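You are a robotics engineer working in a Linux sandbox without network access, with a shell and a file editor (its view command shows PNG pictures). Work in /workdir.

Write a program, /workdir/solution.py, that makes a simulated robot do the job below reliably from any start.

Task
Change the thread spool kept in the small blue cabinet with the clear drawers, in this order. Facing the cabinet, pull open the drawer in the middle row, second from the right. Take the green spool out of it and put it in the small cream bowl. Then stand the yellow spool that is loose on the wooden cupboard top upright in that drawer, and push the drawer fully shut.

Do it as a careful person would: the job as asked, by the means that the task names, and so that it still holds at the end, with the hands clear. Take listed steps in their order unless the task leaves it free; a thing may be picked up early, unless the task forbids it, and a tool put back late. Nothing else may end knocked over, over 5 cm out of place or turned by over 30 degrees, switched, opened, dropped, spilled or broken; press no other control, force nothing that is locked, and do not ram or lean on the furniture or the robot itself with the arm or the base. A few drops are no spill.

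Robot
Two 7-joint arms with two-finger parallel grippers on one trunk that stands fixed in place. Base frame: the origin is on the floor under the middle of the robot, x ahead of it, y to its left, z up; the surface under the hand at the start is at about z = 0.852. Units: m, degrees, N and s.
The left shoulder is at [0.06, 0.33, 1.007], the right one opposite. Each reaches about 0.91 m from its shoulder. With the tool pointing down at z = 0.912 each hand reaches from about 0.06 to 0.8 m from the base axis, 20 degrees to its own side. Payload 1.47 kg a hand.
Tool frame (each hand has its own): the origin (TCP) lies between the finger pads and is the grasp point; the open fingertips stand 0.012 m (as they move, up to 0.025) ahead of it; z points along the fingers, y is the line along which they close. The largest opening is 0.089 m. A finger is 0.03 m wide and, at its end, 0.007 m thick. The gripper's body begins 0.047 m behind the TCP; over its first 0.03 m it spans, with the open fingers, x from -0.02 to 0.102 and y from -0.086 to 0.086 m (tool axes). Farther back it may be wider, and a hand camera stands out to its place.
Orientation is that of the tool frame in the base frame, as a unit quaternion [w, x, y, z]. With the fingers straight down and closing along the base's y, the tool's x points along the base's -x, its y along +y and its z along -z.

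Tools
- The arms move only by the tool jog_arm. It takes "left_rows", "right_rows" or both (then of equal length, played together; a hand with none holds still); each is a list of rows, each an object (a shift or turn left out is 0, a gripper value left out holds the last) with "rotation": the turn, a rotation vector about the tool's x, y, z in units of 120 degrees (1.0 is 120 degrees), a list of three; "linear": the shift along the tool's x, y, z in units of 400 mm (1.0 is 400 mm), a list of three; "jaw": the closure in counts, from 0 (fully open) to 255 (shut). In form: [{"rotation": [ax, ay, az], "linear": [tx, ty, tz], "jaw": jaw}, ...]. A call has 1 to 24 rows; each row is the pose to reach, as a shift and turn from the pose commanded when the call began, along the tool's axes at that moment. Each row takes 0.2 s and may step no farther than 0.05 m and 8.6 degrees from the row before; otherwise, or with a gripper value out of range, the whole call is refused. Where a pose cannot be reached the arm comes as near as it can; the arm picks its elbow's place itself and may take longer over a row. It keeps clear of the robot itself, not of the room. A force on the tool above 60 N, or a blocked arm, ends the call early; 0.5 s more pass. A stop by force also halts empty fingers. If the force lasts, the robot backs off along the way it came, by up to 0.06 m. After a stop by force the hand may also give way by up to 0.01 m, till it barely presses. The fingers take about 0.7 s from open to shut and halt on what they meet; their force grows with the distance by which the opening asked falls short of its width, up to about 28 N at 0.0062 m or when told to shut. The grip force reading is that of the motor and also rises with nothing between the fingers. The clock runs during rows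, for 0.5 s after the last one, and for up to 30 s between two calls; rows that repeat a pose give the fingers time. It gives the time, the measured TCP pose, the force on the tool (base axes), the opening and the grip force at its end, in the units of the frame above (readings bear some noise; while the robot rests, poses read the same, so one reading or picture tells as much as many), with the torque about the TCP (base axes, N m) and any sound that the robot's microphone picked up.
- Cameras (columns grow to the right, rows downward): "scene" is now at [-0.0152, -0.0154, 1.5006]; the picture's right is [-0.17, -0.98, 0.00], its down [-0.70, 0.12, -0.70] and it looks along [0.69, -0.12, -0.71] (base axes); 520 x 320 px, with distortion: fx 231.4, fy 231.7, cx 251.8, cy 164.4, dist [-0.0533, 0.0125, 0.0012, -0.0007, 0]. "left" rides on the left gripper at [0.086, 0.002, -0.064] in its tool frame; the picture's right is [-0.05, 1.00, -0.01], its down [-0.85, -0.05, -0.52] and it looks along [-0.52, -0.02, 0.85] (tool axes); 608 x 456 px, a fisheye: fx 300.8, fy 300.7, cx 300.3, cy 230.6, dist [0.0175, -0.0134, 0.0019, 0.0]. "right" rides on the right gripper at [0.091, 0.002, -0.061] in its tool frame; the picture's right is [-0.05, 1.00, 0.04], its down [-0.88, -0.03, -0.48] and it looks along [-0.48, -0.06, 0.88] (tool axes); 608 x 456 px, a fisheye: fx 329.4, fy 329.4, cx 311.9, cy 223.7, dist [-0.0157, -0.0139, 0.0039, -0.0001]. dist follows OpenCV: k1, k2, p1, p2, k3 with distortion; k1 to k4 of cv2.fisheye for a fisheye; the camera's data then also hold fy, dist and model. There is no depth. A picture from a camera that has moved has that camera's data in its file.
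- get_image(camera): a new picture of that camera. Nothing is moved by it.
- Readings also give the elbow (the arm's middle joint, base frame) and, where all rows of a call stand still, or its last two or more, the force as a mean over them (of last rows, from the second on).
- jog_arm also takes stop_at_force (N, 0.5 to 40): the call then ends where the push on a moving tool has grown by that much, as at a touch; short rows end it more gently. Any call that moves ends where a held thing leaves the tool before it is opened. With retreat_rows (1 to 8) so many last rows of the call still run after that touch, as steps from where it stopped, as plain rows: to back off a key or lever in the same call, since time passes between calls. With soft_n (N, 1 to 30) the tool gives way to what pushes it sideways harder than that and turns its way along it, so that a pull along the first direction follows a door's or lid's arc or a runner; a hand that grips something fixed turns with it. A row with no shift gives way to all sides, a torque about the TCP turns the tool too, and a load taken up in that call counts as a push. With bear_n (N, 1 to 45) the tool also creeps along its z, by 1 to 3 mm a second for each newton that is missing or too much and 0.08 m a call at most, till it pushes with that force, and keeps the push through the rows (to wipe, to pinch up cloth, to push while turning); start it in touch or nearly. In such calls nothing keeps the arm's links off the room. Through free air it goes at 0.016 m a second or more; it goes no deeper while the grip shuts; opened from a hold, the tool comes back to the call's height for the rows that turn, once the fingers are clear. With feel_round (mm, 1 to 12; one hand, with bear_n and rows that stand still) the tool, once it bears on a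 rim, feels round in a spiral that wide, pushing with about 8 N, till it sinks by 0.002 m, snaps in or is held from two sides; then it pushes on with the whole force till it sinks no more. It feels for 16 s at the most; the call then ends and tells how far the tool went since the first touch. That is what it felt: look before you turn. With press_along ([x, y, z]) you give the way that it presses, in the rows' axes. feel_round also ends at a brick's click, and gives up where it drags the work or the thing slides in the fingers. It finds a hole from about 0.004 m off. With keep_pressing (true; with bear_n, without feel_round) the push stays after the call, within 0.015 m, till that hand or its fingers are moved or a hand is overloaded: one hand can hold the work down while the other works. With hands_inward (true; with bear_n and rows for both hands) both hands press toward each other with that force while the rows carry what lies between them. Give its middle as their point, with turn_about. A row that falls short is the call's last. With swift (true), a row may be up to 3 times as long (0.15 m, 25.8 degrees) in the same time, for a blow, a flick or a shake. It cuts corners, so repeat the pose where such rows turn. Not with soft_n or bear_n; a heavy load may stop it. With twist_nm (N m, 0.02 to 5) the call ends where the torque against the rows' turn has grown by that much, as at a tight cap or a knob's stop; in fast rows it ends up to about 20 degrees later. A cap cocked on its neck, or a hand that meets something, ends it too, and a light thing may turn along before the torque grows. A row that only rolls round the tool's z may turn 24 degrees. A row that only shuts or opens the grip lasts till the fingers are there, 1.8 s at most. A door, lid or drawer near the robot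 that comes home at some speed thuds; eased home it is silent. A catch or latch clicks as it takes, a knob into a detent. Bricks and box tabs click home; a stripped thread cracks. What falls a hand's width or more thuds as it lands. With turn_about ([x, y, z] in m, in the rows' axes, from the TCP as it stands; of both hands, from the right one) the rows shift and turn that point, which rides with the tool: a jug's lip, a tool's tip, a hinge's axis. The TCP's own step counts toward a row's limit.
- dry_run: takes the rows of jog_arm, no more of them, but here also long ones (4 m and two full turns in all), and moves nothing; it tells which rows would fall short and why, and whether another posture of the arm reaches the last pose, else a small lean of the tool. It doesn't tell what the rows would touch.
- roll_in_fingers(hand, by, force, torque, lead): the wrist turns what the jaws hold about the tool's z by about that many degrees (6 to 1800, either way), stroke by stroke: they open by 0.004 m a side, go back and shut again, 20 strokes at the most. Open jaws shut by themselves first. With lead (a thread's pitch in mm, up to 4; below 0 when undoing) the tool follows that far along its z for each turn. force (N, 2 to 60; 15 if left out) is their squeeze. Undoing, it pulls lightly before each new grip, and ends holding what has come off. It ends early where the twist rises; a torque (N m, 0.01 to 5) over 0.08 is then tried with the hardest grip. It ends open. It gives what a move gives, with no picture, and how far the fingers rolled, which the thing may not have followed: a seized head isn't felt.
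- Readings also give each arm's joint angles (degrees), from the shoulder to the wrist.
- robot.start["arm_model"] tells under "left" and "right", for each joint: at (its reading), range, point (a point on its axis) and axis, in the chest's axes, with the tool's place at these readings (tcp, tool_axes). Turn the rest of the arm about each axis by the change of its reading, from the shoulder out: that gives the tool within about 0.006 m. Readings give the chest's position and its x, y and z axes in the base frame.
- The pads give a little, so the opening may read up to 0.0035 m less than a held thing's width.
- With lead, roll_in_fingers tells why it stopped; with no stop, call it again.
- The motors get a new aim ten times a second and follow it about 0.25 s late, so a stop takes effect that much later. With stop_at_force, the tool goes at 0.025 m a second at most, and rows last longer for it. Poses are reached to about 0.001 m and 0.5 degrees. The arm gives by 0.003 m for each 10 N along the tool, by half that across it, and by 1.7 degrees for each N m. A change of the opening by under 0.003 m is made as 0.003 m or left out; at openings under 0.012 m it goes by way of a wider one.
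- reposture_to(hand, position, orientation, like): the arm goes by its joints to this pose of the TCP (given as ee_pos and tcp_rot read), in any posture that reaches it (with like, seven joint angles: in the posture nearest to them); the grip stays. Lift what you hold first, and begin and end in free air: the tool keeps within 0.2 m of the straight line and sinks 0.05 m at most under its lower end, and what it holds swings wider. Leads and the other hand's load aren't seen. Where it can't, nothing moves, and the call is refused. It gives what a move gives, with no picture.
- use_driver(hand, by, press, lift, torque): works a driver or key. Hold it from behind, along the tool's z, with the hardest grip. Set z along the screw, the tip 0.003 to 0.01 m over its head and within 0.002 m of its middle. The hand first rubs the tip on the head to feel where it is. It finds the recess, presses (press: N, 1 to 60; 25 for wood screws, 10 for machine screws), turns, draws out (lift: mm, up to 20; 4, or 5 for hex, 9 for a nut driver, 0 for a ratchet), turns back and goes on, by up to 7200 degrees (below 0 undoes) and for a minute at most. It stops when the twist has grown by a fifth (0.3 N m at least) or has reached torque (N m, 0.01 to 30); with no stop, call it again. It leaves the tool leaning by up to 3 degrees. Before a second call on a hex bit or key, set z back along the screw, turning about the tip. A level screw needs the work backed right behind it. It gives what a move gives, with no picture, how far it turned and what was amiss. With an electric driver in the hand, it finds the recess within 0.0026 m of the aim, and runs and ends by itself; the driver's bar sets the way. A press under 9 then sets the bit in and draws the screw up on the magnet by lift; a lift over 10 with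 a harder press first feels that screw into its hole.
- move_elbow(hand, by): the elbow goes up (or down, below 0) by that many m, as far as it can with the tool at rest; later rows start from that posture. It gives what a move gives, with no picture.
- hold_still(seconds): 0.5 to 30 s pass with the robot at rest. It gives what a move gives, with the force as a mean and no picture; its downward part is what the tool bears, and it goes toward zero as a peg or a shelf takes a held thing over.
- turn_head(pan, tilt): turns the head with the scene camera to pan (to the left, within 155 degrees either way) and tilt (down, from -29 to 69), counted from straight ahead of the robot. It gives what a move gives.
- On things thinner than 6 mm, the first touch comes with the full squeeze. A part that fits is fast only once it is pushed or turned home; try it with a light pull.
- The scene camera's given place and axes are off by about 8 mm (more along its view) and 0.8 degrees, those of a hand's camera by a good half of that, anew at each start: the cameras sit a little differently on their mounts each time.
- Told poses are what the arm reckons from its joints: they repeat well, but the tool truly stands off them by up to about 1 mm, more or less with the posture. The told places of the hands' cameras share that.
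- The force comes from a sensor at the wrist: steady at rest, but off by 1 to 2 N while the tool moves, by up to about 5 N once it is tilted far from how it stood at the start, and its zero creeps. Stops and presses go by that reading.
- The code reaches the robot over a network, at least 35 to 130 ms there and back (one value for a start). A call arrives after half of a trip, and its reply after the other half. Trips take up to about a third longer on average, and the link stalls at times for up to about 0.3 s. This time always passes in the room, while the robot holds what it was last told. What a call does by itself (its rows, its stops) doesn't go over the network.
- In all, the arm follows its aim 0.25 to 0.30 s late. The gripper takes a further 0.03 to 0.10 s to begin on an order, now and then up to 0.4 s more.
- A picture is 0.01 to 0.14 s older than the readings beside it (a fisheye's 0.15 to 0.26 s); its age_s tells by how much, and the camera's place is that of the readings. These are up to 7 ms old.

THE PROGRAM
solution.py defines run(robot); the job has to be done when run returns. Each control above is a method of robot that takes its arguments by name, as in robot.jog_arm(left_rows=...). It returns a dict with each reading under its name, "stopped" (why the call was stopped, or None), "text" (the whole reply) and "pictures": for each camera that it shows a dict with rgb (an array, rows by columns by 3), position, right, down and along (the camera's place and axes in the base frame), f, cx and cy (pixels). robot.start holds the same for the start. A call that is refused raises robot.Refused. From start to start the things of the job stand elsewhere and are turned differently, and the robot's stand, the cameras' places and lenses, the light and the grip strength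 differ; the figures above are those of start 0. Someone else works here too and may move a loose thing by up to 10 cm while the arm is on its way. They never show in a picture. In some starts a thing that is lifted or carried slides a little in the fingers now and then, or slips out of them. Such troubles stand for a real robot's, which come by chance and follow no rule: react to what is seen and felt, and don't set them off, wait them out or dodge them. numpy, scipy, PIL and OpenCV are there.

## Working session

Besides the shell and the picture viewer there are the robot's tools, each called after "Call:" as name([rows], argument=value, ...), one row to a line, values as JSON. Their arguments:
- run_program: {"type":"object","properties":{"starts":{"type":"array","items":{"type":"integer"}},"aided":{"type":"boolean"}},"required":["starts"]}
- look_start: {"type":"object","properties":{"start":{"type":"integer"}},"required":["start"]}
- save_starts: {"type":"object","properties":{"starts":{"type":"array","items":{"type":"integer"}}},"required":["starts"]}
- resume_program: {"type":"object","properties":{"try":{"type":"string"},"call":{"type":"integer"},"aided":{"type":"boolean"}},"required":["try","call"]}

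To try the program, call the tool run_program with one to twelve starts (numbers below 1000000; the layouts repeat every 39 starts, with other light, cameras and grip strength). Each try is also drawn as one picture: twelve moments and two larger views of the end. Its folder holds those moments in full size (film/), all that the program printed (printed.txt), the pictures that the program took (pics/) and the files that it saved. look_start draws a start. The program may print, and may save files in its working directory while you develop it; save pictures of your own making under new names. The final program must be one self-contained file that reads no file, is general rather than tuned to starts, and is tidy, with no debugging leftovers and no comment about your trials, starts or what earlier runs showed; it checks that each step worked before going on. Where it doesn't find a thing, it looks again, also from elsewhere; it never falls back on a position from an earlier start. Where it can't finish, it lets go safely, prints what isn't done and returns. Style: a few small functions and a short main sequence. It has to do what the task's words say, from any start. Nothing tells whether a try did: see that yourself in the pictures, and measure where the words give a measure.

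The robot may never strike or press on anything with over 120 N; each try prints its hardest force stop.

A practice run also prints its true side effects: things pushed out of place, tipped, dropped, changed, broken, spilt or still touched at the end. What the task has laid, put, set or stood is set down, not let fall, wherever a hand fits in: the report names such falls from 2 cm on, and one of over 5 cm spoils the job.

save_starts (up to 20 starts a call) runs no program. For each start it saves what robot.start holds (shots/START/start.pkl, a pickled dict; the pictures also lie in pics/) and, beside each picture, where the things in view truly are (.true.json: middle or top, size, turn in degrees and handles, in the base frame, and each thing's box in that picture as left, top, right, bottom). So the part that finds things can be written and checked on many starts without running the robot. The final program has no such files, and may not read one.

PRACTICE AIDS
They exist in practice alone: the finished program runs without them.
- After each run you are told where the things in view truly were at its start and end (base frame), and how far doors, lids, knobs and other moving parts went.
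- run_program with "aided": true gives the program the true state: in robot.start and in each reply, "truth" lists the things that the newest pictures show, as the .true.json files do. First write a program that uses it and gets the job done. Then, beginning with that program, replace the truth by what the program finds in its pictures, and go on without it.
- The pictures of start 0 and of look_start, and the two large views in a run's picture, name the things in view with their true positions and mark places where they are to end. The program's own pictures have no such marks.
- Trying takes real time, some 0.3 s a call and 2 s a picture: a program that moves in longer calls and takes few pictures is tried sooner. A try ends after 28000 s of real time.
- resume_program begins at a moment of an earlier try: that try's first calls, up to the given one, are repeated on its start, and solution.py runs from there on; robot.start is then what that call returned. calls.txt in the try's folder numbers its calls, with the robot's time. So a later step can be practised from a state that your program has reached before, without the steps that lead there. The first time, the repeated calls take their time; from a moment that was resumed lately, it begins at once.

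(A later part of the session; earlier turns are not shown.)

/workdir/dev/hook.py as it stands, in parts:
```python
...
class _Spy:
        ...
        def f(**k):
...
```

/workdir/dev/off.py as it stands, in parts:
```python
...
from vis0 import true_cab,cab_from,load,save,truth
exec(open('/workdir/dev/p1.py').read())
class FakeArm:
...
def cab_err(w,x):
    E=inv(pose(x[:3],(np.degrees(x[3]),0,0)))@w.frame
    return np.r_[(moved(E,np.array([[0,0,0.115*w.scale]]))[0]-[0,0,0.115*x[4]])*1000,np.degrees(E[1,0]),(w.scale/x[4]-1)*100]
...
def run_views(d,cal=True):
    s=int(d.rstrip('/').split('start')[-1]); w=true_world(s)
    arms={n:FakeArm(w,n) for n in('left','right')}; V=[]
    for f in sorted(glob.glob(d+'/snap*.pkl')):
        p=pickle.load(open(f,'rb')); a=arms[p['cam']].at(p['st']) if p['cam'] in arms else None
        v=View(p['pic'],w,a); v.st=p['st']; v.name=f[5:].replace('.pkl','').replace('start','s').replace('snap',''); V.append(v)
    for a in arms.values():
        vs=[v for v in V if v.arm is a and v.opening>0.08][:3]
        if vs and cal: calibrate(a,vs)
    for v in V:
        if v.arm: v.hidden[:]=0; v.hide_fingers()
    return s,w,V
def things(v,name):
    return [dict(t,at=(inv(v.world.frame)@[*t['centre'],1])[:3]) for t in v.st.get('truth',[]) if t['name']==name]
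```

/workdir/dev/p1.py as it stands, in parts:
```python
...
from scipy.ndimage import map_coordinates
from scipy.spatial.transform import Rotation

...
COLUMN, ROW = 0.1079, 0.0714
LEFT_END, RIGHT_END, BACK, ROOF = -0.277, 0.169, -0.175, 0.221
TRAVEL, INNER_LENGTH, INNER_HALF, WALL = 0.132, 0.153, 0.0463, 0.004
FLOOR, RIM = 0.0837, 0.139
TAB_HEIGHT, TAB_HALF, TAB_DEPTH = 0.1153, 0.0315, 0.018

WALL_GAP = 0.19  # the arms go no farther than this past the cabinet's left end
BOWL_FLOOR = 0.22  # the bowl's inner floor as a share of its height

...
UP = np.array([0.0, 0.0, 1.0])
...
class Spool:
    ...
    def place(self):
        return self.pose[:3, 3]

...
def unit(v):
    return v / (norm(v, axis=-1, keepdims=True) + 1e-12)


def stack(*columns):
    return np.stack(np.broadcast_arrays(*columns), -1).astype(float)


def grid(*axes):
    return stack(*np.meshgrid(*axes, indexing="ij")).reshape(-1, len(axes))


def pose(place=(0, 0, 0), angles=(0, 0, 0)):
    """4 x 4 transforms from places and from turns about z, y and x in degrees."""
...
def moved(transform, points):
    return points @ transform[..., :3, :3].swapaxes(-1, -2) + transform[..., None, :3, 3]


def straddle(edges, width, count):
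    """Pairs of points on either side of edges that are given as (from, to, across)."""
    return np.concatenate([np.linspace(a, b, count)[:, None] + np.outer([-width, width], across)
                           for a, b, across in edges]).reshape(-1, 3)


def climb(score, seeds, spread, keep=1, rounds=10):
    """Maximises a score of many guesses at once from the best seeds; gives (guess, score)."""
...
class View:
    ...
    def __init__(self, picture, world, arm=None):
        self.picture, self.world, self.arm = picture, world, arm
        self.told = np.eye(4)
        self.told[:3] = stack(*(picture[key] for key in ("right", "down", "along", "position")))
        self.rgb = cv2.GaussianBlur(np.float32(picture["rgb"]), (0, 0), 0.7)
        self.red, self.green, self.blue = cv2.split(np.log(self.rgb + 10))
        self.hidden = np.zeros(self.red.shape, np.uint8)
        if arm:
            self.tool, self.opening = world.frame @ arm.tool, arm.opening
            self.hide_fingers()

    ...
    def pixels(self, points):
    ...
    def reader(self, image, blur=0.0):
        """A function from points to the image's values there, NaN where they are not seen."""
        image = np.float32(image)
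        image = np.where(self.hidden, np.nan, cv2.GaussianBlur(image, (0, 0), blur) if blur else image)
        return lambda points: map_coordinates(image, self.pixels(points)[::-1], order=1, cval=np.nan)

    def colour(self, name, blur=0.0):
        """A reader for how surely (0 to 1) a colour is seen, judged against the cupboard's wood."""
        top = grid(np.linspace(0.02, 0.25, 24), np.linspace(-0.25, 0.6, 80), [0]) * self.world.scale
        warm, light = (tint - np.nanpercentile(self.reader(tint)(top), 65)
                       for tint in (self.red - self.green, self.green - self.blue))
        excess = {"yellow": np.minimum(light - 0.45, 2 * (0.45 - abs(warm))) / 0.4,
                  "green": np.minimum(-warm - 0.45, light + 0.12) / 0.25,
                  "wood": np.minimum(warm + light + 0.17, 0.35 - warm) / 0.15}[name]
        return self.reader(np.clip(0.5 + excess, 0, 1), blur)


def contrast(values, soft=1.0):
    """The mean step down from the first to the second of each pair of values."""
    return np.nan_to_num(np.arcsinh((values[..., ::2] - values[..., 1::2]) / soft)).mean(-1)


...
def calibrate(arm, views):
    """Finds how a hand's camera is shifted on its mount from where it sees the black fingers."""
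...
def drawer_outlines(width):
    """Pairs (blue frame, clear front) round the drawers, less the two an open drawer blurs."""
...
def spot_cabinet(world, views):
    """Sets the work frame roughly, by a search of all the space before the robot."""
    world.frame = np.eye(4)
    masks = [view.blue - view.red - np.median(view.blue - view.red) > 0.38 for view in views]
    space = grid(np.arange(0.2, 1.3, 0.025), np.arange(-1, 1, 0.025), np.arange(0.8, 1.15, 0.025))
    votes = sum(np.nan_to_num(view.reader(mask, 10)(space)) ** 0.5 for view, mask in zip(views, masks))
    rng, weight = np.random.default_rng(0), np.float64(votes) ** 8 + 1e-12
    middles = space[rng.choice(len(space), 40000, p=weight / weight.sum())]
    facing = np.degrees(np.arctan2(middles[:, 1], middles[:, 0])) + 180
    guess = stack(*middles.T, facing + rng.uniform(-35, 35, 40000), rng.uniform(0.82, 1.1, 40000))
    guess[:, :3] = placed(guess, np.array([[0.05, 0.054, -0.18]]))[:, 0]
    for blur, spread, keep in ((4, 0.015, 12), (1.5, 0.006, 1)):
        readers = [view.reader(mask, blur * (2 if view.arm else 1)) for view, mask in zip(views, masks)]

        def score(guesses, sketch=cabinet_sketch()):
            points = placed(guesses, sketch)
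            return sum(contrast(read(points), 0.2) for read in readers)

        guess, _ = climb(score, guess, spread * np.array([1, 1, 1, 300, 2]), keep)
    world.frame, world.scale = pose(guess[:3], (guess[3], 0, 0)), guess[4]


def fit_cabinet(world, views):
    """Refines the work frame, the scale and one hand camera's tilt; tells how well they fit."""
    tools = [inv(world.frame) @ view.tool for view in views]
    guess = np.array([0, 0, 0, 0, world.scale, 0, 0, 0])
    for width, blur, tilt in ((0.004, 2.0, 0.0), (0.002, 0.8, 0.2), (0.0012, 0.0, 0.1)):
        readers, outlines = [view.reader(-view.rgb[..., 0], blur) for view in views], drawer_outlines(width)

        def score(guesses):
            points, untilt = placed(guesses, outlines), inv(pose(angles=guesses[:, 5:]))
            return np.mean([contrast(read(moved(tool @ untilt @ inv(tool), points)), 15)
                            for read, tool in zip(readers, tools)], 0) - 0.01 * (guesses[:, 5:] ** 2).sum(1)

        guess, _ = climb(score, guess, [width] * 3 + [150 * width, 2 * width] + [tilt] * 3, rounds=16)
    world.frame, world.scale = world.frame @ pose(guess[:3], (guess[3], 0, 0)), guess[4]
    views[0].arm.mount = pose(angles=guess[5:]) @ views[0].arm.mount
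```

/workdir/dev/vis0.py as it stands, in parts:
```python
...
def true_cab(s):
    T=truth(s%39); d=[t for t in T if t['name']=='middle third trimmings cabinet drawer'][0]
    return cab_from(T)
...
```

```bash
cd /workdir && python3 - <<'E'
s=open('dev/p1.py').read()
a=s.index('    def colour(self'); b=s.index('def contrast(')
s=s[:a]+'''    def colour(self, name, blur=0.0):
        """A reader for how strongly a colour shows, from 0 to about 1."""
        warm, light = self.tints[0] - self.arm.cast[0], self.tints[1] - self.arm.cast[1]
        strength = {"yellow": np.clip(np.minimum(light - 0.6, 1.4 - 2 * abs(warm - 0.1)) / 0.5, 0, 1) * (warm > -0.1),
                    "green": np.tanh(np.maximum(np.minimum(-warm, light), 0) / 0.15),
                    "wood": np.clip(np.minimum(warm + light - 0.2, 0.65 - warm) / 0.15, 0, 1),
                    "cream": 1.5 * (np.log(self.rgb[..., 2] + 10) - abs(warm + light - 0.1))}[name]
        return self.reader(strength, blur)


'''+s[b:]
s=s.replace('''        self.red, self.green, self.blue = cv2.split(np.log(self.rgb + 10))
        self.hidden = np.zeros(self.red.shape, np.uint8)''','''        self.tints = cv2.split(-np.diff(np.log(self.rgb + 10)))  # red over green, green over blue
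        self.hidden = np.zeros(self.rgb.shape[:2], np.uint8)''')
s=s.replace('''[view.blue - view.red - np.median(view.blue - view.red) > 0.38 for view in views]''','''[sum(view.tints) < np.median(sum(view.tints)) - 0.38 for view in views]''')
s=s.replace('''    views[0].arm.mount = pose(angles=guess[5:]) @ views[0].arm.mount''','''    arm, fronts = views[0].arm, drawer_outlines(0.012)[1::2] * world.scale
    arm.mount = pose(angles=guess[5:]) @ arm.mount
    arm.cast = np.nanmedian([[view.reader(tint)(fronts) for tint in view.tints] for view in views], (0, 2))
    return fit''').replace("guess, _ = climb(score, guess, [width]","guess, fit = climb(score, guess, [width]")
open('dev/p1.py','w').write(s+'\n')
E
cat > dev/p2.py <<'E'


def see_drawer(world, views):
    """How far the drawer stands out, from the outlines of its front and its tab."""
    side, low, tab = INNER_HALF + WALL, FLOOR - WALL, TAB_HEIGHT
    half = straddle([((-WALL, 0, RIM), (-WALL, 0.04, RIM), UP),
                     ((0, 0, low), (0, 0.04, low), UP),
                     ((0, side, low + 0.005), (0, side, RIM - 0.005), (0, 1, 0)),
                     ((TAB_DEPTH, 0, tab - 0.002), (TAB_DEPTH, 0.028, tab - 0.002), (1, 0, 0)),
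                     ((0, 0, tab + 0.002), (0, 0.028, tab + 0.002), (1, 0, 0))], 0.002, 8)
    outline, guesses = np.vstack([half, half * [1, -1, 1]]), np.arange(0, TRAVEL + 0.001, 0.001)
    points, marks = (outline + stack(guesses, 0, 0)[:, None]) * world.scale, 0
    for view in views:
        for channel in cv2.split(view.rgb):
            marks += abs(contrast(view.reader(channel)(points).reshape(len(guesses), -1, 16), 1)).sum(1)
    return guesses[marks.argmax()] * world.scale


def free_top(world, margin, step=0.01):
    """Points on the cupboard top at least this far from the cabinet and from the edges."""
    (left, right), front = np.array(TOP_ENDS) * world.scale, TOP_FRONT * world.scale
    points = grid(np.arange(BACK * world.scale + margin, front - margin, step),
                  np.arange(left + margin, right - margin, step), [0])
    return points[(points[:, 0] > margin) | (points[:, 1] > RIGHT_END * world.scale + margin)]


def see_bowl(world, views):
    """The bowl as x, y, radius and height, from its pale rim; None if it isn't seen."""
    turns = np.linspace(0, 2 * np.pi, 40, endpoint=False)
    circle = np.repeat(stack(np.cos(turns), np.sin(turns), 0), 2, 0)
    guess = stack(*free_top(world, 0.04).T[:2], 0.062, 0.046)
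    for width, blur, keep in ((0.01, 2, 3), (0.004, 1, 1), (0.002, 0, 1)):
        readers = [view.colour("cream", blur) for view in views]

        def marks(guesses):
            x, y, radius, height = guesses.T
            points = stack(x, y, height)[:, None] + circle * (radius[:, None] + np.tile([-width, width], 40))[..., None]
            odd = ((radius - 0.062) / 0.06) ** 2 + (height / radius - 0.75) ** 2
            return np.array([contrast(read(points), 0.2) for read in readers]) - odd

        guess, _ = climb(lambda guesses: marks(guesses).mean(0), guess, width / 2, keep)
    world.q = marks(guess[None]).max()
    return guess if marks(guess[None]).max() > 0.6 else None


def see_others(world, views):
    """Whatever else stands on the top, as cylinders round the places where no view shows wood."""
    readers = [view.colour("wood") for view in views]

    def empty(points):
        return np.any([read(points) > 0.5 for read in readers], 0)

    points = free_top(world, 0.02, 0.005) + 0.04 * UP
    vacant = empty(points) | (norm(points[:, :2] - world.bowl[:2], axis=1) < world.bowl[2] + 0.01)
    points, found = points[~vacant], []
    while len(points):
        apart = cdist(points, points)
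        crowd = (apart < 0.03).sum(1)
        if crowd.max() < 65:
            break
        middle = points[apart[crowd.argmax()] < 0.035].mean(0)
        levels = np.arange(0.06, 0.26, 0.005)
        height = min(levels[empty(stack(*middle[:2], levels))], default=levels[-1])
        found.append((*middle[:2], 0.042, height, crowd.max()))
        points = points[norm(points - middle, axis=1) > 0.05]
    return found


def thread_outline(poses, radius, height, eye, width):
    """Pairs (thread, not thread) round what an eye sees of the thread on each of these spools."""
    middle, axis = poses[:, :3, 3], poses[:, :3, 2]
    sight = unit(eye - middle)
    steep = (axis * sight).sum(1)
    axis = axis * np.where(steep < 0, -1, 1)[:, None]
    side = unit(np.cross(axis, sight))
    turns, half = np.radians(np.linspace(-50, 50, 5)), THREAD_SHARE * height / 2
    reach = width / np.sqrt(1.05 - steep ** 2)
    points = [stack(0, sign * (0.92 * radius + out * width), level * half)
              for sign in (-1, 1) for level in np.linspace(-0.8, 0.2, 5) for out in (-1, 1)]
    points += [stack(wide * radius * np.cos(turn), wide * radius * np.sin(turn), end * (half + out * reach))
               for end, wide in ((1, 1), (-1, 0.92)) for turn in turns for out in (-1, 1)]
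    return middle[:, None] + np.stack(points, 1) @ np.stack([np.cross(side, axis), side, axis], 1)


def fit_spool(views, colour, seeds, freedom):
    """The best spool from seeds of (x, y, lowest z, turn, tilt, radius, height), and its mark."""
    def spools(guesses):
        x, y, low, turn, tilt, radius, height = guesses.T
        z = low + radius * abs(np.sin(np.radians(tilt))) + height / 2 * abs(np.cos(np.radians(tilt)))
        return pose(stack(x, y, z), stack(turn, tilt, 0)), radius, height

    guess, usual = seeds, seeds[0, 5:]
    for width, blur, keep in ((0.006, 1.5, 2), (0.003, 0.5, 1), (0.0015, 0, 1)):
        readers = [(view.colour(colour, blur), view.eye[:3, 3]) for view in views]

        def marks(guesses):
            odd = ((guesses[:, 5:] / usual - 1) ** 2).sum(1)
            return np.array([contrast(read(thread_outline(*spools(guesses), eye, width)))
                             for read, eye in readers]) - odd / 2

        guess, _ = climb(lambda guesses: marks(guesses).mean(0), guess, width * np.array(freedom), keep)
    return Spool(*(part[0] for part in spools(guess[None]))), marks(guess[None]).max()


def see_spool(world, views, colour):
    """The spool, standing or lying on the top, in the bowl or in the drawer; None if it isn't seen."""
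    spots = free_top(world, 0, 0.008)
    spots[norm(spots[:, :2] - world.bowl[:2], axis=1) < 0.8 * world.bowl[2], 2] = BOWL_FLOOR * world.bowl[3]
    spots = np.vstack([spots, grid(np.arange(0, world.drawn - 0.01, 0.005), np.arange(-0.035, 0.036, 0.005),
                                   [FLOOR * world.scale])])
    votes = sum(np.nan_to_num(view.colour(colour, 3)(spots + 0.017 * UP)) for view in views)
    spots = spots[np.argsort(-votes)[:200]]
    fits = [fit_spool(views, colour, np.vstack([stack(*spots.T, turn, tilt, *SPOOL_SIZE) for turn in turns]),
                      (0.7, 0.7, 0, 3000, 0, 0.2, 0.6))
            for tilt, turns in ((0, [0]), (90, range(0, 180, 30)))]
    spool, mark = max(fits, key=lambda fit: fit[1] + 0.05 * fit[0].upright)
    world.q = np.array([f[1] for f in fits])
    return spool if mark > 0.0 else None
E
python3 - <<'E'
s=open('/workdir/dev/p1.py').read()
s=s.replace("from scipy.spatial.transform","from scipy.spatial.distance import cdist\nfrom scipy.spatial.transform")
s=s.replace("WALL_GAP = 0.19","TOP_ENDS, TOP_FRONT = (-0.3, 0.645), 0.275  # the cupboard top's edges\nWALL_GAP = 0.19")
s=s.replace("BOWL_FLOOR = 0.22","SPOOL_SIZE, THREAD_SHARE = (0.014, 0.044), 0.77  # usual radius and height; the wound part of it\nBOWL_FLOOR = 0.22")
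open('/workdir/dev/p1.py','w').write(s.rstrip()+'\n')
s=open('/workdir/dev/off.py').read()
s=s.replace("exec(open('/workdir/dev/p1.py').read())","for _p in '12': exec(compile(open(f'/workdir/dev/p{_p}.py').read(),f'/workdir/dev/p{_p}.py','exec'))")
s=s.replace("        if vs and cal: calibrate(a,vs)\n","""        if vs and cal: calibrate(a,vs)
        if vs: a.cast=np.nanmedian([[v.reader(t)(drawer_outlines(0.012)[1::2]*w.scale) for t in v.tints] for v in vs],(0,2))
""")
open('/workdir/dev/off.py','w').write(s)
E
cat > /tmp/t2.py <<'E'
exec(open('/workdir/dev/off.py').read())
np.set_printoptions(precision=1)
for d in sorted(glob.glob('runs/00[347]*')):
    s,w,V=run_views(d); k=w.scale
    b=[t for v in V for t in things(v,'small bowl')][0]; w.bowl=np.r_[b['at'][:2],np.mean(b['size'][:2])/2,b['size'][2]]
    H=[v for v in V if v.arm]
    print('others',np.array(see_others(w,H))*1000,[[t['at']*1000 for v in V for t in things(v,n)][:1] for n in('drying timer','water bottle')])
    for v in H:
        D=things(v,'middle third trimmings cabinet drawer'); o=[v.name]
        if D: w.drawn=D[0]['now']; o+=['dr %.0f/%.0f'%(see_drawer(w,[v])*1000,w.drawn*1000)]
        r=see_bowl(w,[v]); o+=['bowl %.2f'%w.q,None if r is None else (r-w.bowl)*1000]
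        for c in('yellow','green'):
            r=see_spool(w,[v],c); S=things(v,'thread spool'); o+=[c[0],'%.2f %.2f'%tuple(w.q)]
            if S and r and w.q.max()>.15:
                t=min(S,key=lambda t:norm(t['at']-r.place)); o+=[np.r_[r.place[:2]-t['at'][:2],r.radius-t['size'][0]/2,r.height-t['size'][2]]*1000]
        print(*o)
E
time python3 /tmp/t2.py 2>&1 | grep -v Warn
```

```text
others [[  -130.3    479.4     42.     255.  110000. ]
 [   -29.8    529.6     42.     255.  110000. ]
 [    91.4    519.3     42.     255.  110000. ]
 [   164.9    479.3     42.     255.  110000. ]
 [   228.5    529.4     42.     255.  110000. ]
 [  -129.1    215.8     42.     255.  109000. ]
 [  -130.5    334.6     42.     255.  109000. ]
 [  -128.8    559.7     42.     255.  109000. ]
 [    10.     598.3     42.     255.  109000. ]
 [    90.1    595.9     42.     255.  109000. ]
 [   169.8    584.9     42.     255.  109000. ]
 [   205.5    400.2     42.     255.  109000. ]
 [    14.3    463.5     42.     255.  107000. ]
 [   -65.8    599.9     42.     255.  105000. ]
 [  -131.     407.9     42.     255.   99000. ]
 [   235.7    603.3     42.     255.   83000. ]
 [    50.3   -265.      42.     255.   77000. ]
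 [   237.     458.8     42.     255.   76000. ]
 [   130.9   -268.2     42.     255.   66000. ]
 [   210.6   -268.4     42.     255.   65000. ]] [[], []]
003_s0/00_left dr 0/0 bowl 2.53 [0.4 0.7 0.3 2.7] y 0.65 0.47 [ -8.3   9.3  -2.3 -11.4] g 0.03 0.05
003_s0/01_left dr 0/0 bowl 1.51 [-1.1 -0.5  0.  -0.8] y 0.74 0.48 [-0.5  5.7 -2.5 -9.4] g 0.11 0.17 [ 218.2 -240.6   -2.1    0.8]
003_s0/02_left dr 77/0 bowl 1.33 [ 0.2 -0.1  2.   0.6] y 0.79 0.69 [-4.6  6.8 -1.9 -7.8] g 0.10 0.09
003_s0/03_right dr 60/0 bowl 1.76 [0.1 5.3 0.5 2.6] y -0.00 -0.00 g 0.01 0.01
003_s0/04_right dr 60/0 bowl 1.70 [0.  3.1 0.7 1.5] y -0.00 -0.00 g 0.00 0.01
003_s0/05_right dr 60/0 bowl 1.73 [0.4 5.7 0.6 2.8] y -0.00 -0.00 g 0.01 0.01
003_s0/06_right dr 60/0 bowl 1.64 [0.2 3.8 0.5 2. ] y -0.00 -0.00 g 0.00 0.01
003_s0/07_right dr 60/0 bowl 1.65 [0.4 4.4 0.4 2.5] y -0.00 -0.00 g 0.00 0.01
others [[   -36.7    525.1     42.     255.  110000. ]
 [   221.9    495.7     42.     255.  110000. ]
 [  -125.3    216.8     42.     255.  109000. ]
 [  -125.6    581.4     42.     255.  109000. ]
 [    18.5    584.      42.     255.  109000. ]
 [   168.3    580.5     42.     255.  109000. ]
 [   -13.6    458.8     42.     255.   86000. ]
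 [   -54.4    591.8     42.     255.   80000. ]
 [    98.8    502.8     42.      60.   77000. ]
 [   233.3    575.6     42.     255.   76000. ]
 [  -138.2    295.2     42.     255.   74000. ]
 [   225.4   -259.5     42.     255.   65000. ]] [[], []]
004_s35/00_left dr 0/0 bowl 1.94 [ 3.8 -4.4  1.1  0.4] y -0.00 -0.00 g 0.04 0.04
004_s35/01_left dr 0/0 bowl 0.56 None y -0.00 -0.00 g 0.01 0.03
004_s35/02_left dr 82/0 bowl 0.53 None y -0.00 -0.00 g 0.01 0.02
004_s35/03_left dr 124/130 bowl 0.91 [ 12.2 -11.7  -0.    0.5] y -0.00 -0.00 g 0.59 0.50 [-18.2   4.2   0.3  -2.3]
004_s35/04_left dr 0/130 bowl 1.95 [ 3.  -3.4  1.3  0.9] y 0.01 0.01 g 0.87 0.53 [-3.2  1.9  0.1 -3.8]
004_s35/05_left dr 2/130 bowl 2.13 [ 5.4 -3.1  0.9 -0.8] y 0.01 0.01 g 0.71 0.40 [ 0.4  2.3 -0.  -4.9]
004_s35/06_left dr 49/130 bowl 0.76 [ 228.8 -159.6   15.6   15. ] y 0.02 0.04 g 0.83 0.77 [-2.7  5.7  0.8 -3.2]
004_s35/07_left dr 128/130 bowl 0.69 [ 219.8 -154.3   -2.2   -3.7] y 0.46 0.48 [  3.3  57.1  -3.7 -18.7] g 0.52 0.49 [-3.4 13.4 -1.4 -3.7]
004_s35/08_left dr 1/130 bowl 1.97 [ 4.1 -4.8  0.7 -0. ] y 0.01 0.01 g 0.87 0.53 [-3.7  1.9  0.4 -4.1]
others [[   -45.1    544.4     42.     255.  107000. ]
 [    98.6    294.5     42.      80.   70000. ]] [[array([106.4, 285.9,  18.2])], [array([-42.9, 541.3, 109.2])]]
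007_s32/00_left dr 22/26 bowl 2.45 [0.7 5.  0.9 2.6] y 0.37 0.21 [ 3.4  2.2 -4.3 -2.3] g 0.03 0.04
007_s32/01_right dr 82/26 bowl 1.80 [ 6.4 12.2  1.   3.2] y 0.62 0.43 [ -0.5  -0.9  -2.2 -10.9] g 0.04 0.04
007_s32/03_left dr 42/26 bowl 2.70 [-1.7  4.6  0.6  1.6] y -0.00 -0.00 g 0.02 0.03
007_s32/04_left dr 0/26 bowl 0.68 [ 33.8 737.7  -4.   -2.8] y -0.00 -0.00 g 0.03 0.03
007_s32/05_right dr 27/26 bowl 2.45 [1.6 6.6 0.5 2.2] y 0.31 0.20 [ 2.3  9.4 -4.4  5.5] g 0.01 0.04
007_s32/06_right dr 37/26 bowl 0.64 [-193.2  732.6  -13.8  -11.3] y 0.71 0.45 [ 2.2 -2.1 -1.8 -9.5] g 0.04 0.05
007_s32/07_left dr 5/26 bowl 1.49 [-2.7  4.6  0.1  0.2] y -0.00 -0.00 g 0.03 0.03
others [[   -34.9    523.4     42.     255.  103000. ]
 [    55.8    364.9     42.      65.   81000. ]
 [  -124.8    592.9     42.     255.   68000. ]
 [  -138.9    271.9     42.     255.   66000. ]] [[array([ 61.3, 361. ,  17.8])], [array([-40.3, 527.2,  97.8])]]
007_s8/00_left dr 26/26 bowl 2.27 [ 8.7 -0.7  0.4  7. ] y 0.05 0.07 g 0.26 0.19 [-2.6  0.4 -0.4 -6.9]
007_s8/01_right dr 38/26 bowl 1.65 [23.   4.2  0.5  7.2] y 0.31 0.33 [  1.   -6.4  -4.6 -15.4] g 0.15 0.17 [ 3.9 -8.2 -0.4 -8.2]
007_s8/03_left dr 0/26 bowl 2.64 [ 2.6 -1.1  0.4  6.1] y 0.00 0.00 g 0.26 0.20 [ 7.2 -1.4 -1.8  4.8]
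007_s8/04_left dr 73/26 bowl 2.18 [ 6.9 10.1 -0.1  7.5] y 0.56 0.43 [ -5.1  -0.2  -3.  -13.3] g 0.09 0.11
007_s8/05_right dr 29/26 bowl 2.12 [11.   8.7 -1.1  5.8] y 0.63 0.59 [ -1.4  -2.6  -2.9 -10.7] g 0.27 0.27 [ 0.8 -4.1 -1.2 -7.1]
007_s8/06_left dr 27/26 bowl 1.70 [ 0.2 -0.5 -0.7  3.5] y -0.00 -0.00 g 0.36 0.22 [ 0.1  0.4 -1.4 -5.3]
real	0m17.546s
user	0m17.176s
sys	0m0.403s
```

```bash
cd /workdir && cat >> dev/off.py <<'E'
def zoom(v,P,half=None,size=380,marks=()):
    u=stack(*v.pixels(P)); c=(u.max(0)+u.min(0))/2; half=half or 0.8*np.ptp(u,axis=0).max(); g=size/2/half
    M=np.array([[g,0,size/2-g*c[0]],[0,g,size/2-g*c[1]]])
    im=cv2.warpAffine(np.ascontiguousarray(v.picture['rgb']),M,(size,size),flags=cv2.INTER_CUBIC)
    for Q,col in((P,(255,0,0)),*marks):
        for p in stack(*v.pixels(Q))@M[:,:2].T+M[:,2]: cv2.circle(im,tuple(np.int32(np.round(p))),1,col,-1)
    return im
def cyl(T,r,h,share=.77):
    a=np.linspace(0,6.283,24,endpoint=False)
    return moved(T,np.vstack([stack(r*np.cos(a),r*np.sin(a),z) for z in(-h/2,h/2)]))
def sheet(ims,cols,out='/tmp/m.png'):
    ims=ims+[0*ims[0]]*(-len(ims)%cols)
    cv2.imwrite(out,np.vstack([np.hstack(ims[i:i+cols]) for i in range(0,len(ims),cols)])[...,::-1])
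E
cat > /tmp/t3.py <<'E'
exec(open('/workdir/dev/off.py').read())
ims=[]
for d,L in(('003_start0',[(1,0),(2,0)]),('004_start35',[(4,1),(6,1)]),('007_start32',[(6,0)]),('007_start8',[(6,1),(4,0),(5,0)])):
    s,w,V=run_views('runs/'+d)
    for i,g in L:
        t=[t for t in things(V[i],'thread spool') if (t['at'][2]>.05)==g][0]; print(t['size'])
        ims.append(zoom(V[i],cyl(pose(t['at']),t['size'][0]/2,t['size'][2])))
sheet(ims,4)
E
python3 /tmp/t3.py
```

```text
[0.029, 0.029, 0.042]
[0.029, 0.029, 0.042]
[0.029, 0.029, 0.047]
[0.029, 0.029, 0.047]
[0.028, 0.028, 0.044]
[0.028, 0.028, 0.042]
[0.028, 0.028, 0.042]
[0.028, 0.028, 0.042]
```

View /tmp/m.png

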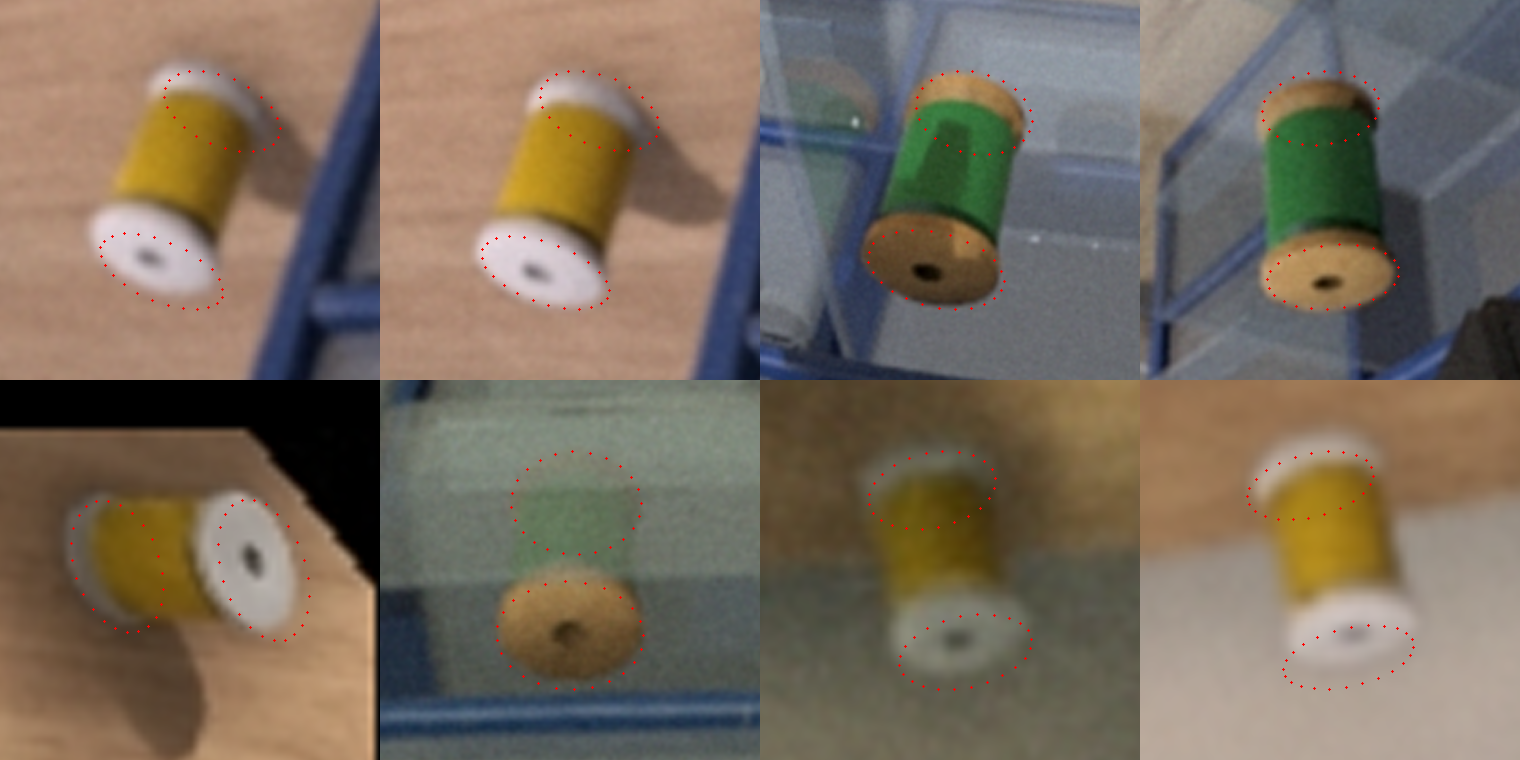

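```bash
cd /workdir && python3 - <<'E'
s=open('dev/p1.py').read()
a=s.index('    def colour(self'); b=s.index('def contrast(')
s=s[:a]+'''    def colour(self, name, blur=0.0):
        """A reader for how strongly a colour shows."""
        warm, light = self.tints[0] - self.arm.cast[0], self.tints[1] - self.arm.cast[1]
        strength = {"yellow": np.clip(np.minimum(light - 0.45, 2 - 5 * abs(warm - 0.2)) / 0.45, 0, 1),
                    "green": np.tanh(np.maximum(np.minimum(-warm, light), 0) / 0.15),
                    "wood": np.minimum(warm + light - 0.28, 0.55 - warm),
                    "pale": np.clip((0.33 - abs(warm + light)) / 0.1, -1, 1),
                    "cream": np.log(self.rgb[..., 2] + 10) - abs(warm + light - 0.1)}[name]
        return self.reader(strength, blur)

    def crossings(self, points, low, high):
        """Where sight lines through points enter and leave a box at scale 1; NaN if they miss it."""
        eye = self.eye[:3, 3]
        shares = (np.array([[low], [high]]) * self.world.scale - eye) / (points - eye)
        enter, leave = shares.min(0).max(1), shares.max(0).min(1)
        return eye + np.where(enter < leave, [enter, leave], np.nan)[..., None] * (points - eye)


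'''+s[b:]
open('dev/p1.py','w').write(s)
s=open('dev/p2.py').read()
a=s.index('def see_drawer'); b=s.index('def free_top')
s=s[:a]+'''def see_drawer(world, views):
    """How far the drawer stands out, from how much of the blue frame and of the wood it pales."""
    bars = np.outer([-1, 1], COLUMN / 2 + np.array([-0.002, 0, 0.002])).ravel()
    points = world.scale * np.vstack([grid([-WALL], bars, np.arange(0.004, RIM, 0.002)),
                                      grid([-WALL], np.arange(-0.15, 0.15, 0.003), [0.005, 0.072, 0.075]),
                                      grid(np.arange(0.01, 0.15, 0.004), np.arange(-0.15, 0.15, 0.03), [0])])
    guesses, marks = np.arange(0, TRAVEL * world.scale, 0.001), 0
    for view in views:
        passes = view.crossings(points, (-1, -INNER_HALF - WALL, FLOOR - WALL), (1, INNER_HALF + WALL, RIM))
        marks += (guesses[:, None] > passes[..., 0].min(0)) @ np.nan_to_num(view.colour("pale")(points))
    return guesses[marks.argmax()]


'''+s[b:]
a=s.index('def see_others'); b=s.index('def thread_outline')
s=s[:a]+'''def see_others(world, views):
    """Whatever else stands on the top, as cylinders round the places that hide wood in all views."""
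    def empty(points):
        return np.any([view.colour("wood")(points) > 0 for view in views], 0)

    points = free_top(world, 0.01, 0.005) + 0.045 * UP
    watched = np.any([np.isfinite(view.colour("wood")(points))
                      & np.isfinite(view.crossings(points, *TOP)[0, :, 0])
                      & np.isnan(view.crossings(points, *CABINET)[0, :, 0]) for view in views], 0)
    beside_bowl = norm(points[:, :2] - world.bowl[:2], axis=1) > world.bowl[2] + 0.01
    points, found = points[watched & beside_bowl & ~empty(points)], []
    while len(points):
        near = cdist(points, points) < 0.033
        if near.sum(1).max() < 50:
            break
        middle, levels = points[near[near.sum(1).argmax()]].mean(0), np.arange(0.06, 0.26, 0.005)
        found.append((*middle[:2], 0.042, min(levels[empty(stack(*middle[:2], levels))], default=levels[-1]), near.sum(1).max()/1000))
        points = points[norm(points - middle, axis=1) > 0.05]
    return found


'''+s[b:]
s=s.replace('''    (left, right), front = np.array(TOP_ENDS) * world.scale, TOP_FRONT * world.scale
    points = grid(np.arange(BACK * world.scale + margin, front - margin, step),
                  np.arange(left + margin, right - margin, step), [0])
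''','''    (back, left, _), (front, right, _) = np.array(TOP) * world.scale + [[margin], [-margin]]
    points = grid(np.arange(back, front, step), np.arange(left, right, step), [0])
''')
s=s.replace("contrast(read(points), 0.2) for read in readers]) - odd","contrast(read(points), 0.13) for read in readers]) - odd")
s=s.replace("end * (half + out * reach))\n               for end, wide in ((1, 1), (-1, 0.92))","end * (half + out * reach) - shade)\n               for end, wide, shade in ((1, 1, 0.002), (-1, 0.92, 0))")
open('dev/p2.py','w').write(s)
s=open('dev/p1.py').read()
s=s.replace("TOP_ENDS, TOP_FRONT = (-0.3, 0.645), 0.275  # the cupboard top's edges\n","CABINET = (BACK, LEFT_END, 0), (0, RIGHT_END, ROOF)\nTOP = (BACK, -0.3, -0.001), (0.275, 0.645, 0)  # the cupboard's top\n")
open('dev/p1.py','w').write(s)
E
cat > /tmp/t2.py <<'E'
exec(open('/workdir/dev/off.py').read())
np.set_printoptions(precision=1)
for d in sorted(glob.glob('runs/00[347]*')):
    s,w,V=run_views(d); k=w.scale; x=true_cab(s)
    H=[v for v in V if v.arm]
    for n in('right','left'):
        vs=[v for v in H if v.arm.name==n]
        if vs: print(n,'fit %.2f'%fit_cabinet(w,vs),cab_err(w,x),vs[0].arm.cast*100)
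    b=[t for v in V for t in things(v,'small bowl')][0]; w.bowl=np.r_[b['at'][:2],np.mean(b['size'][:2])/2,b['size'][2]]
    print('others',np.array(see_others(w,H))*1000,[[t['at']*1000 for v in V for t in things(v,n)][:1] for n in('drying timer','water bottle')])
    print('all',see_drawer(w,H),(see_bowl(w,H)-w.bowl)*1000,w.bowl*1000)
    for v in H:
        D=things(v,'middle third trimmings cabinet drawer'); o=[v.name]
        if D: w.drawn=D[0]['now']; o+=['dr %.0f/%.0f'%(see_drawer(w,[v])*1000,w.drawn*1000)]
        for c in('yellow','green'):
            r=see_spool(w,[v],c); S=things(v,'thread spool')
            if S and r and w.q.max()>.3:
                t=min(S,key=lambda t:norm(t['at']-r.place)); o+=[c[0],'%.2f %.2f'%tuple(w.q),np.r_[r.place[:2]-t['at'][:2],r.radius-t['size'][0]/2,r.height-t['size'][2]]*1000]
        print(*o)
E
time python3 /tmp/t2.py 2>&1 | grep -v Warn
```

```text
right fit 1.11 [-2.  -0.9 -2.2 -0.5  0.6] [-0.6 -6.7]
left fit 1.00 [ 0.2  1.9 -0.8 -0.1 -0.4] [ 2.3 -5.9]
others [[-14.8 500.7  42.  255.  134. ]
 [ 19.5 446.2  42.  255.   80. ]] [[], []]
all 0.056 [-0.5  1.3  0.8  0.2] [155.7  -2.6  60.2  46. ]
003_s0/00_left dr 0/0 y 0.69 0.63 [-9.   8.5 -1.3 -6. ]
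003_s0/01_left dr 0/0 y 0.78 0.70 [-1.9  6.2 -1.6 -4.2]
003_s0/02_left dr 11/0 y 0.84 0.73 [-6.   7.3 -0.9 -3.3]
003_s0/03_right dr 56/0
003_s0/04_right dr 56/0
003_s0/05_right dr 56/0
003_s0/06_right dr 56/0
003_s0/07_right dr 56/0
left fit 0.84 [-0.4  1.6 -0.9  0.1 -0.6] [-3.1 -5.6]
others [[ -25.2  487.4   42.   255.   131. ]
 [ 121.3  463.2   42.    60.    59. ]
 [ 241.8 -219.2   42.   255.    50. ]] [[], []]
all 0.058 [ 1.6 -2.6  1.6  0.4] [-32.3 310.   56.8  47. ]
004_s35/00_left dr 0/0
004_s35/01_left dr 0/0
004_s35/02_left dr 0/0
004_s35/03_left dr 127/130 g 0.56 0.49 [-31.7   5.8   1.    2.8]
004_s35/04_left dr 128/130 g 0.87 0.73 [-6.2  2.4  0.6 -1.9]
004_s35/05_left dr 126/130 g 0.70 0.39 [-1.5  2.3 -0.  -2.8]
004_s35/06_left dr 126/130 g 0.82 0.73 [-4.2  8.   0.9 -0.9]
004_s35/07_left dr 128/130 y 0.54 0.55 [  4.5  79.8  -2.  -12.3] g 0.52 0.48 [-5.6 18.6 -1.1 -0.2]
004_s35/08_left dr 126/130 g 0.87 0.71 [-5.6  2.   0.4 -1.7]
right fit 0.80 [ 1.4  0.9 -1.9  0.2 -0.4] [ 0.2 -0.7]
left fit 0.99 [ 0.6  1.1 -2.6  0.2 -0.2] [-2.8  2.5]
others [[ -40.4  539.6   42.   255.   129. ]
 [ 101.6  288.7   42.    80.    91. ]
 [-102.5  591.5   42.   255.    70. ]] [[array([106.8, 284.4,  20.5])], [array([-41.7, 540.3, 111.5])]]
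all 0.025 [0.5 1.5 1.5 0.8] [ 156.4 -195.    60.2   46. ]
007_s32/00_left dr 84/26 y 0.44 0.29 [-2.1  1.8 -2.5 -9.4]
007_s32/01_right dr 33/26 y 0.66 0.40 [-2.8 -6.2 -0.9 -5.9]
007_s32/03_left dr 24/26
007_s32/04_left dr 0/26
007_s32/05_right dr 23/26 y 0.35 0.23 [ 2.4  7.3 -3.5 11.1]
007_s32/06_right dr 30/26 y 0.70 0.42 [ 0.5 -6.6 -0.8 -4.7]
007_s32/07_left dr 23/26
right fit 0.55 [ 0.9  0.6 -1.4  0.2 -0.1] [ 0.8 -1.5]
left fit 0.99 [ 0.3  0.3 -1.3  0.2 -0.3] [-4.2  8.8]
others [[-36.5 526.6  42.  255.  122. ]
 [ 54.2 365.8  42.   75.   99. ]] [[array([ 62.3, 360.5,  18.7])], [array([-38.8, 527. ,  98.7])]]
all 0.128 [-0.9  0.4  1.6 -0.7] [100.4  14.1  64.8  46. ]
007_s8/00_left dr 19/26
007_s8/01_right dr 127/26 y 0.42 0.39 [-10.8  -1.6  -3.1  -9.2]
007_s8/03_left dr 127/26
007_s8/04_left dr 128/26 y 0.63 0.44 [-10.   -1.9  -2.   -7.5]
007_s8/05_right dr 126/26 y 0.67 0.63 [-9.1 -1.5 -1.8 -5.7]
007_s8/06_left dr 22/26 g 0.36 0.23 [-3.6  0.8 -0.7 -3.5]
real	0m22.338s
user	0m22.030s
sys	0m0.331s
```

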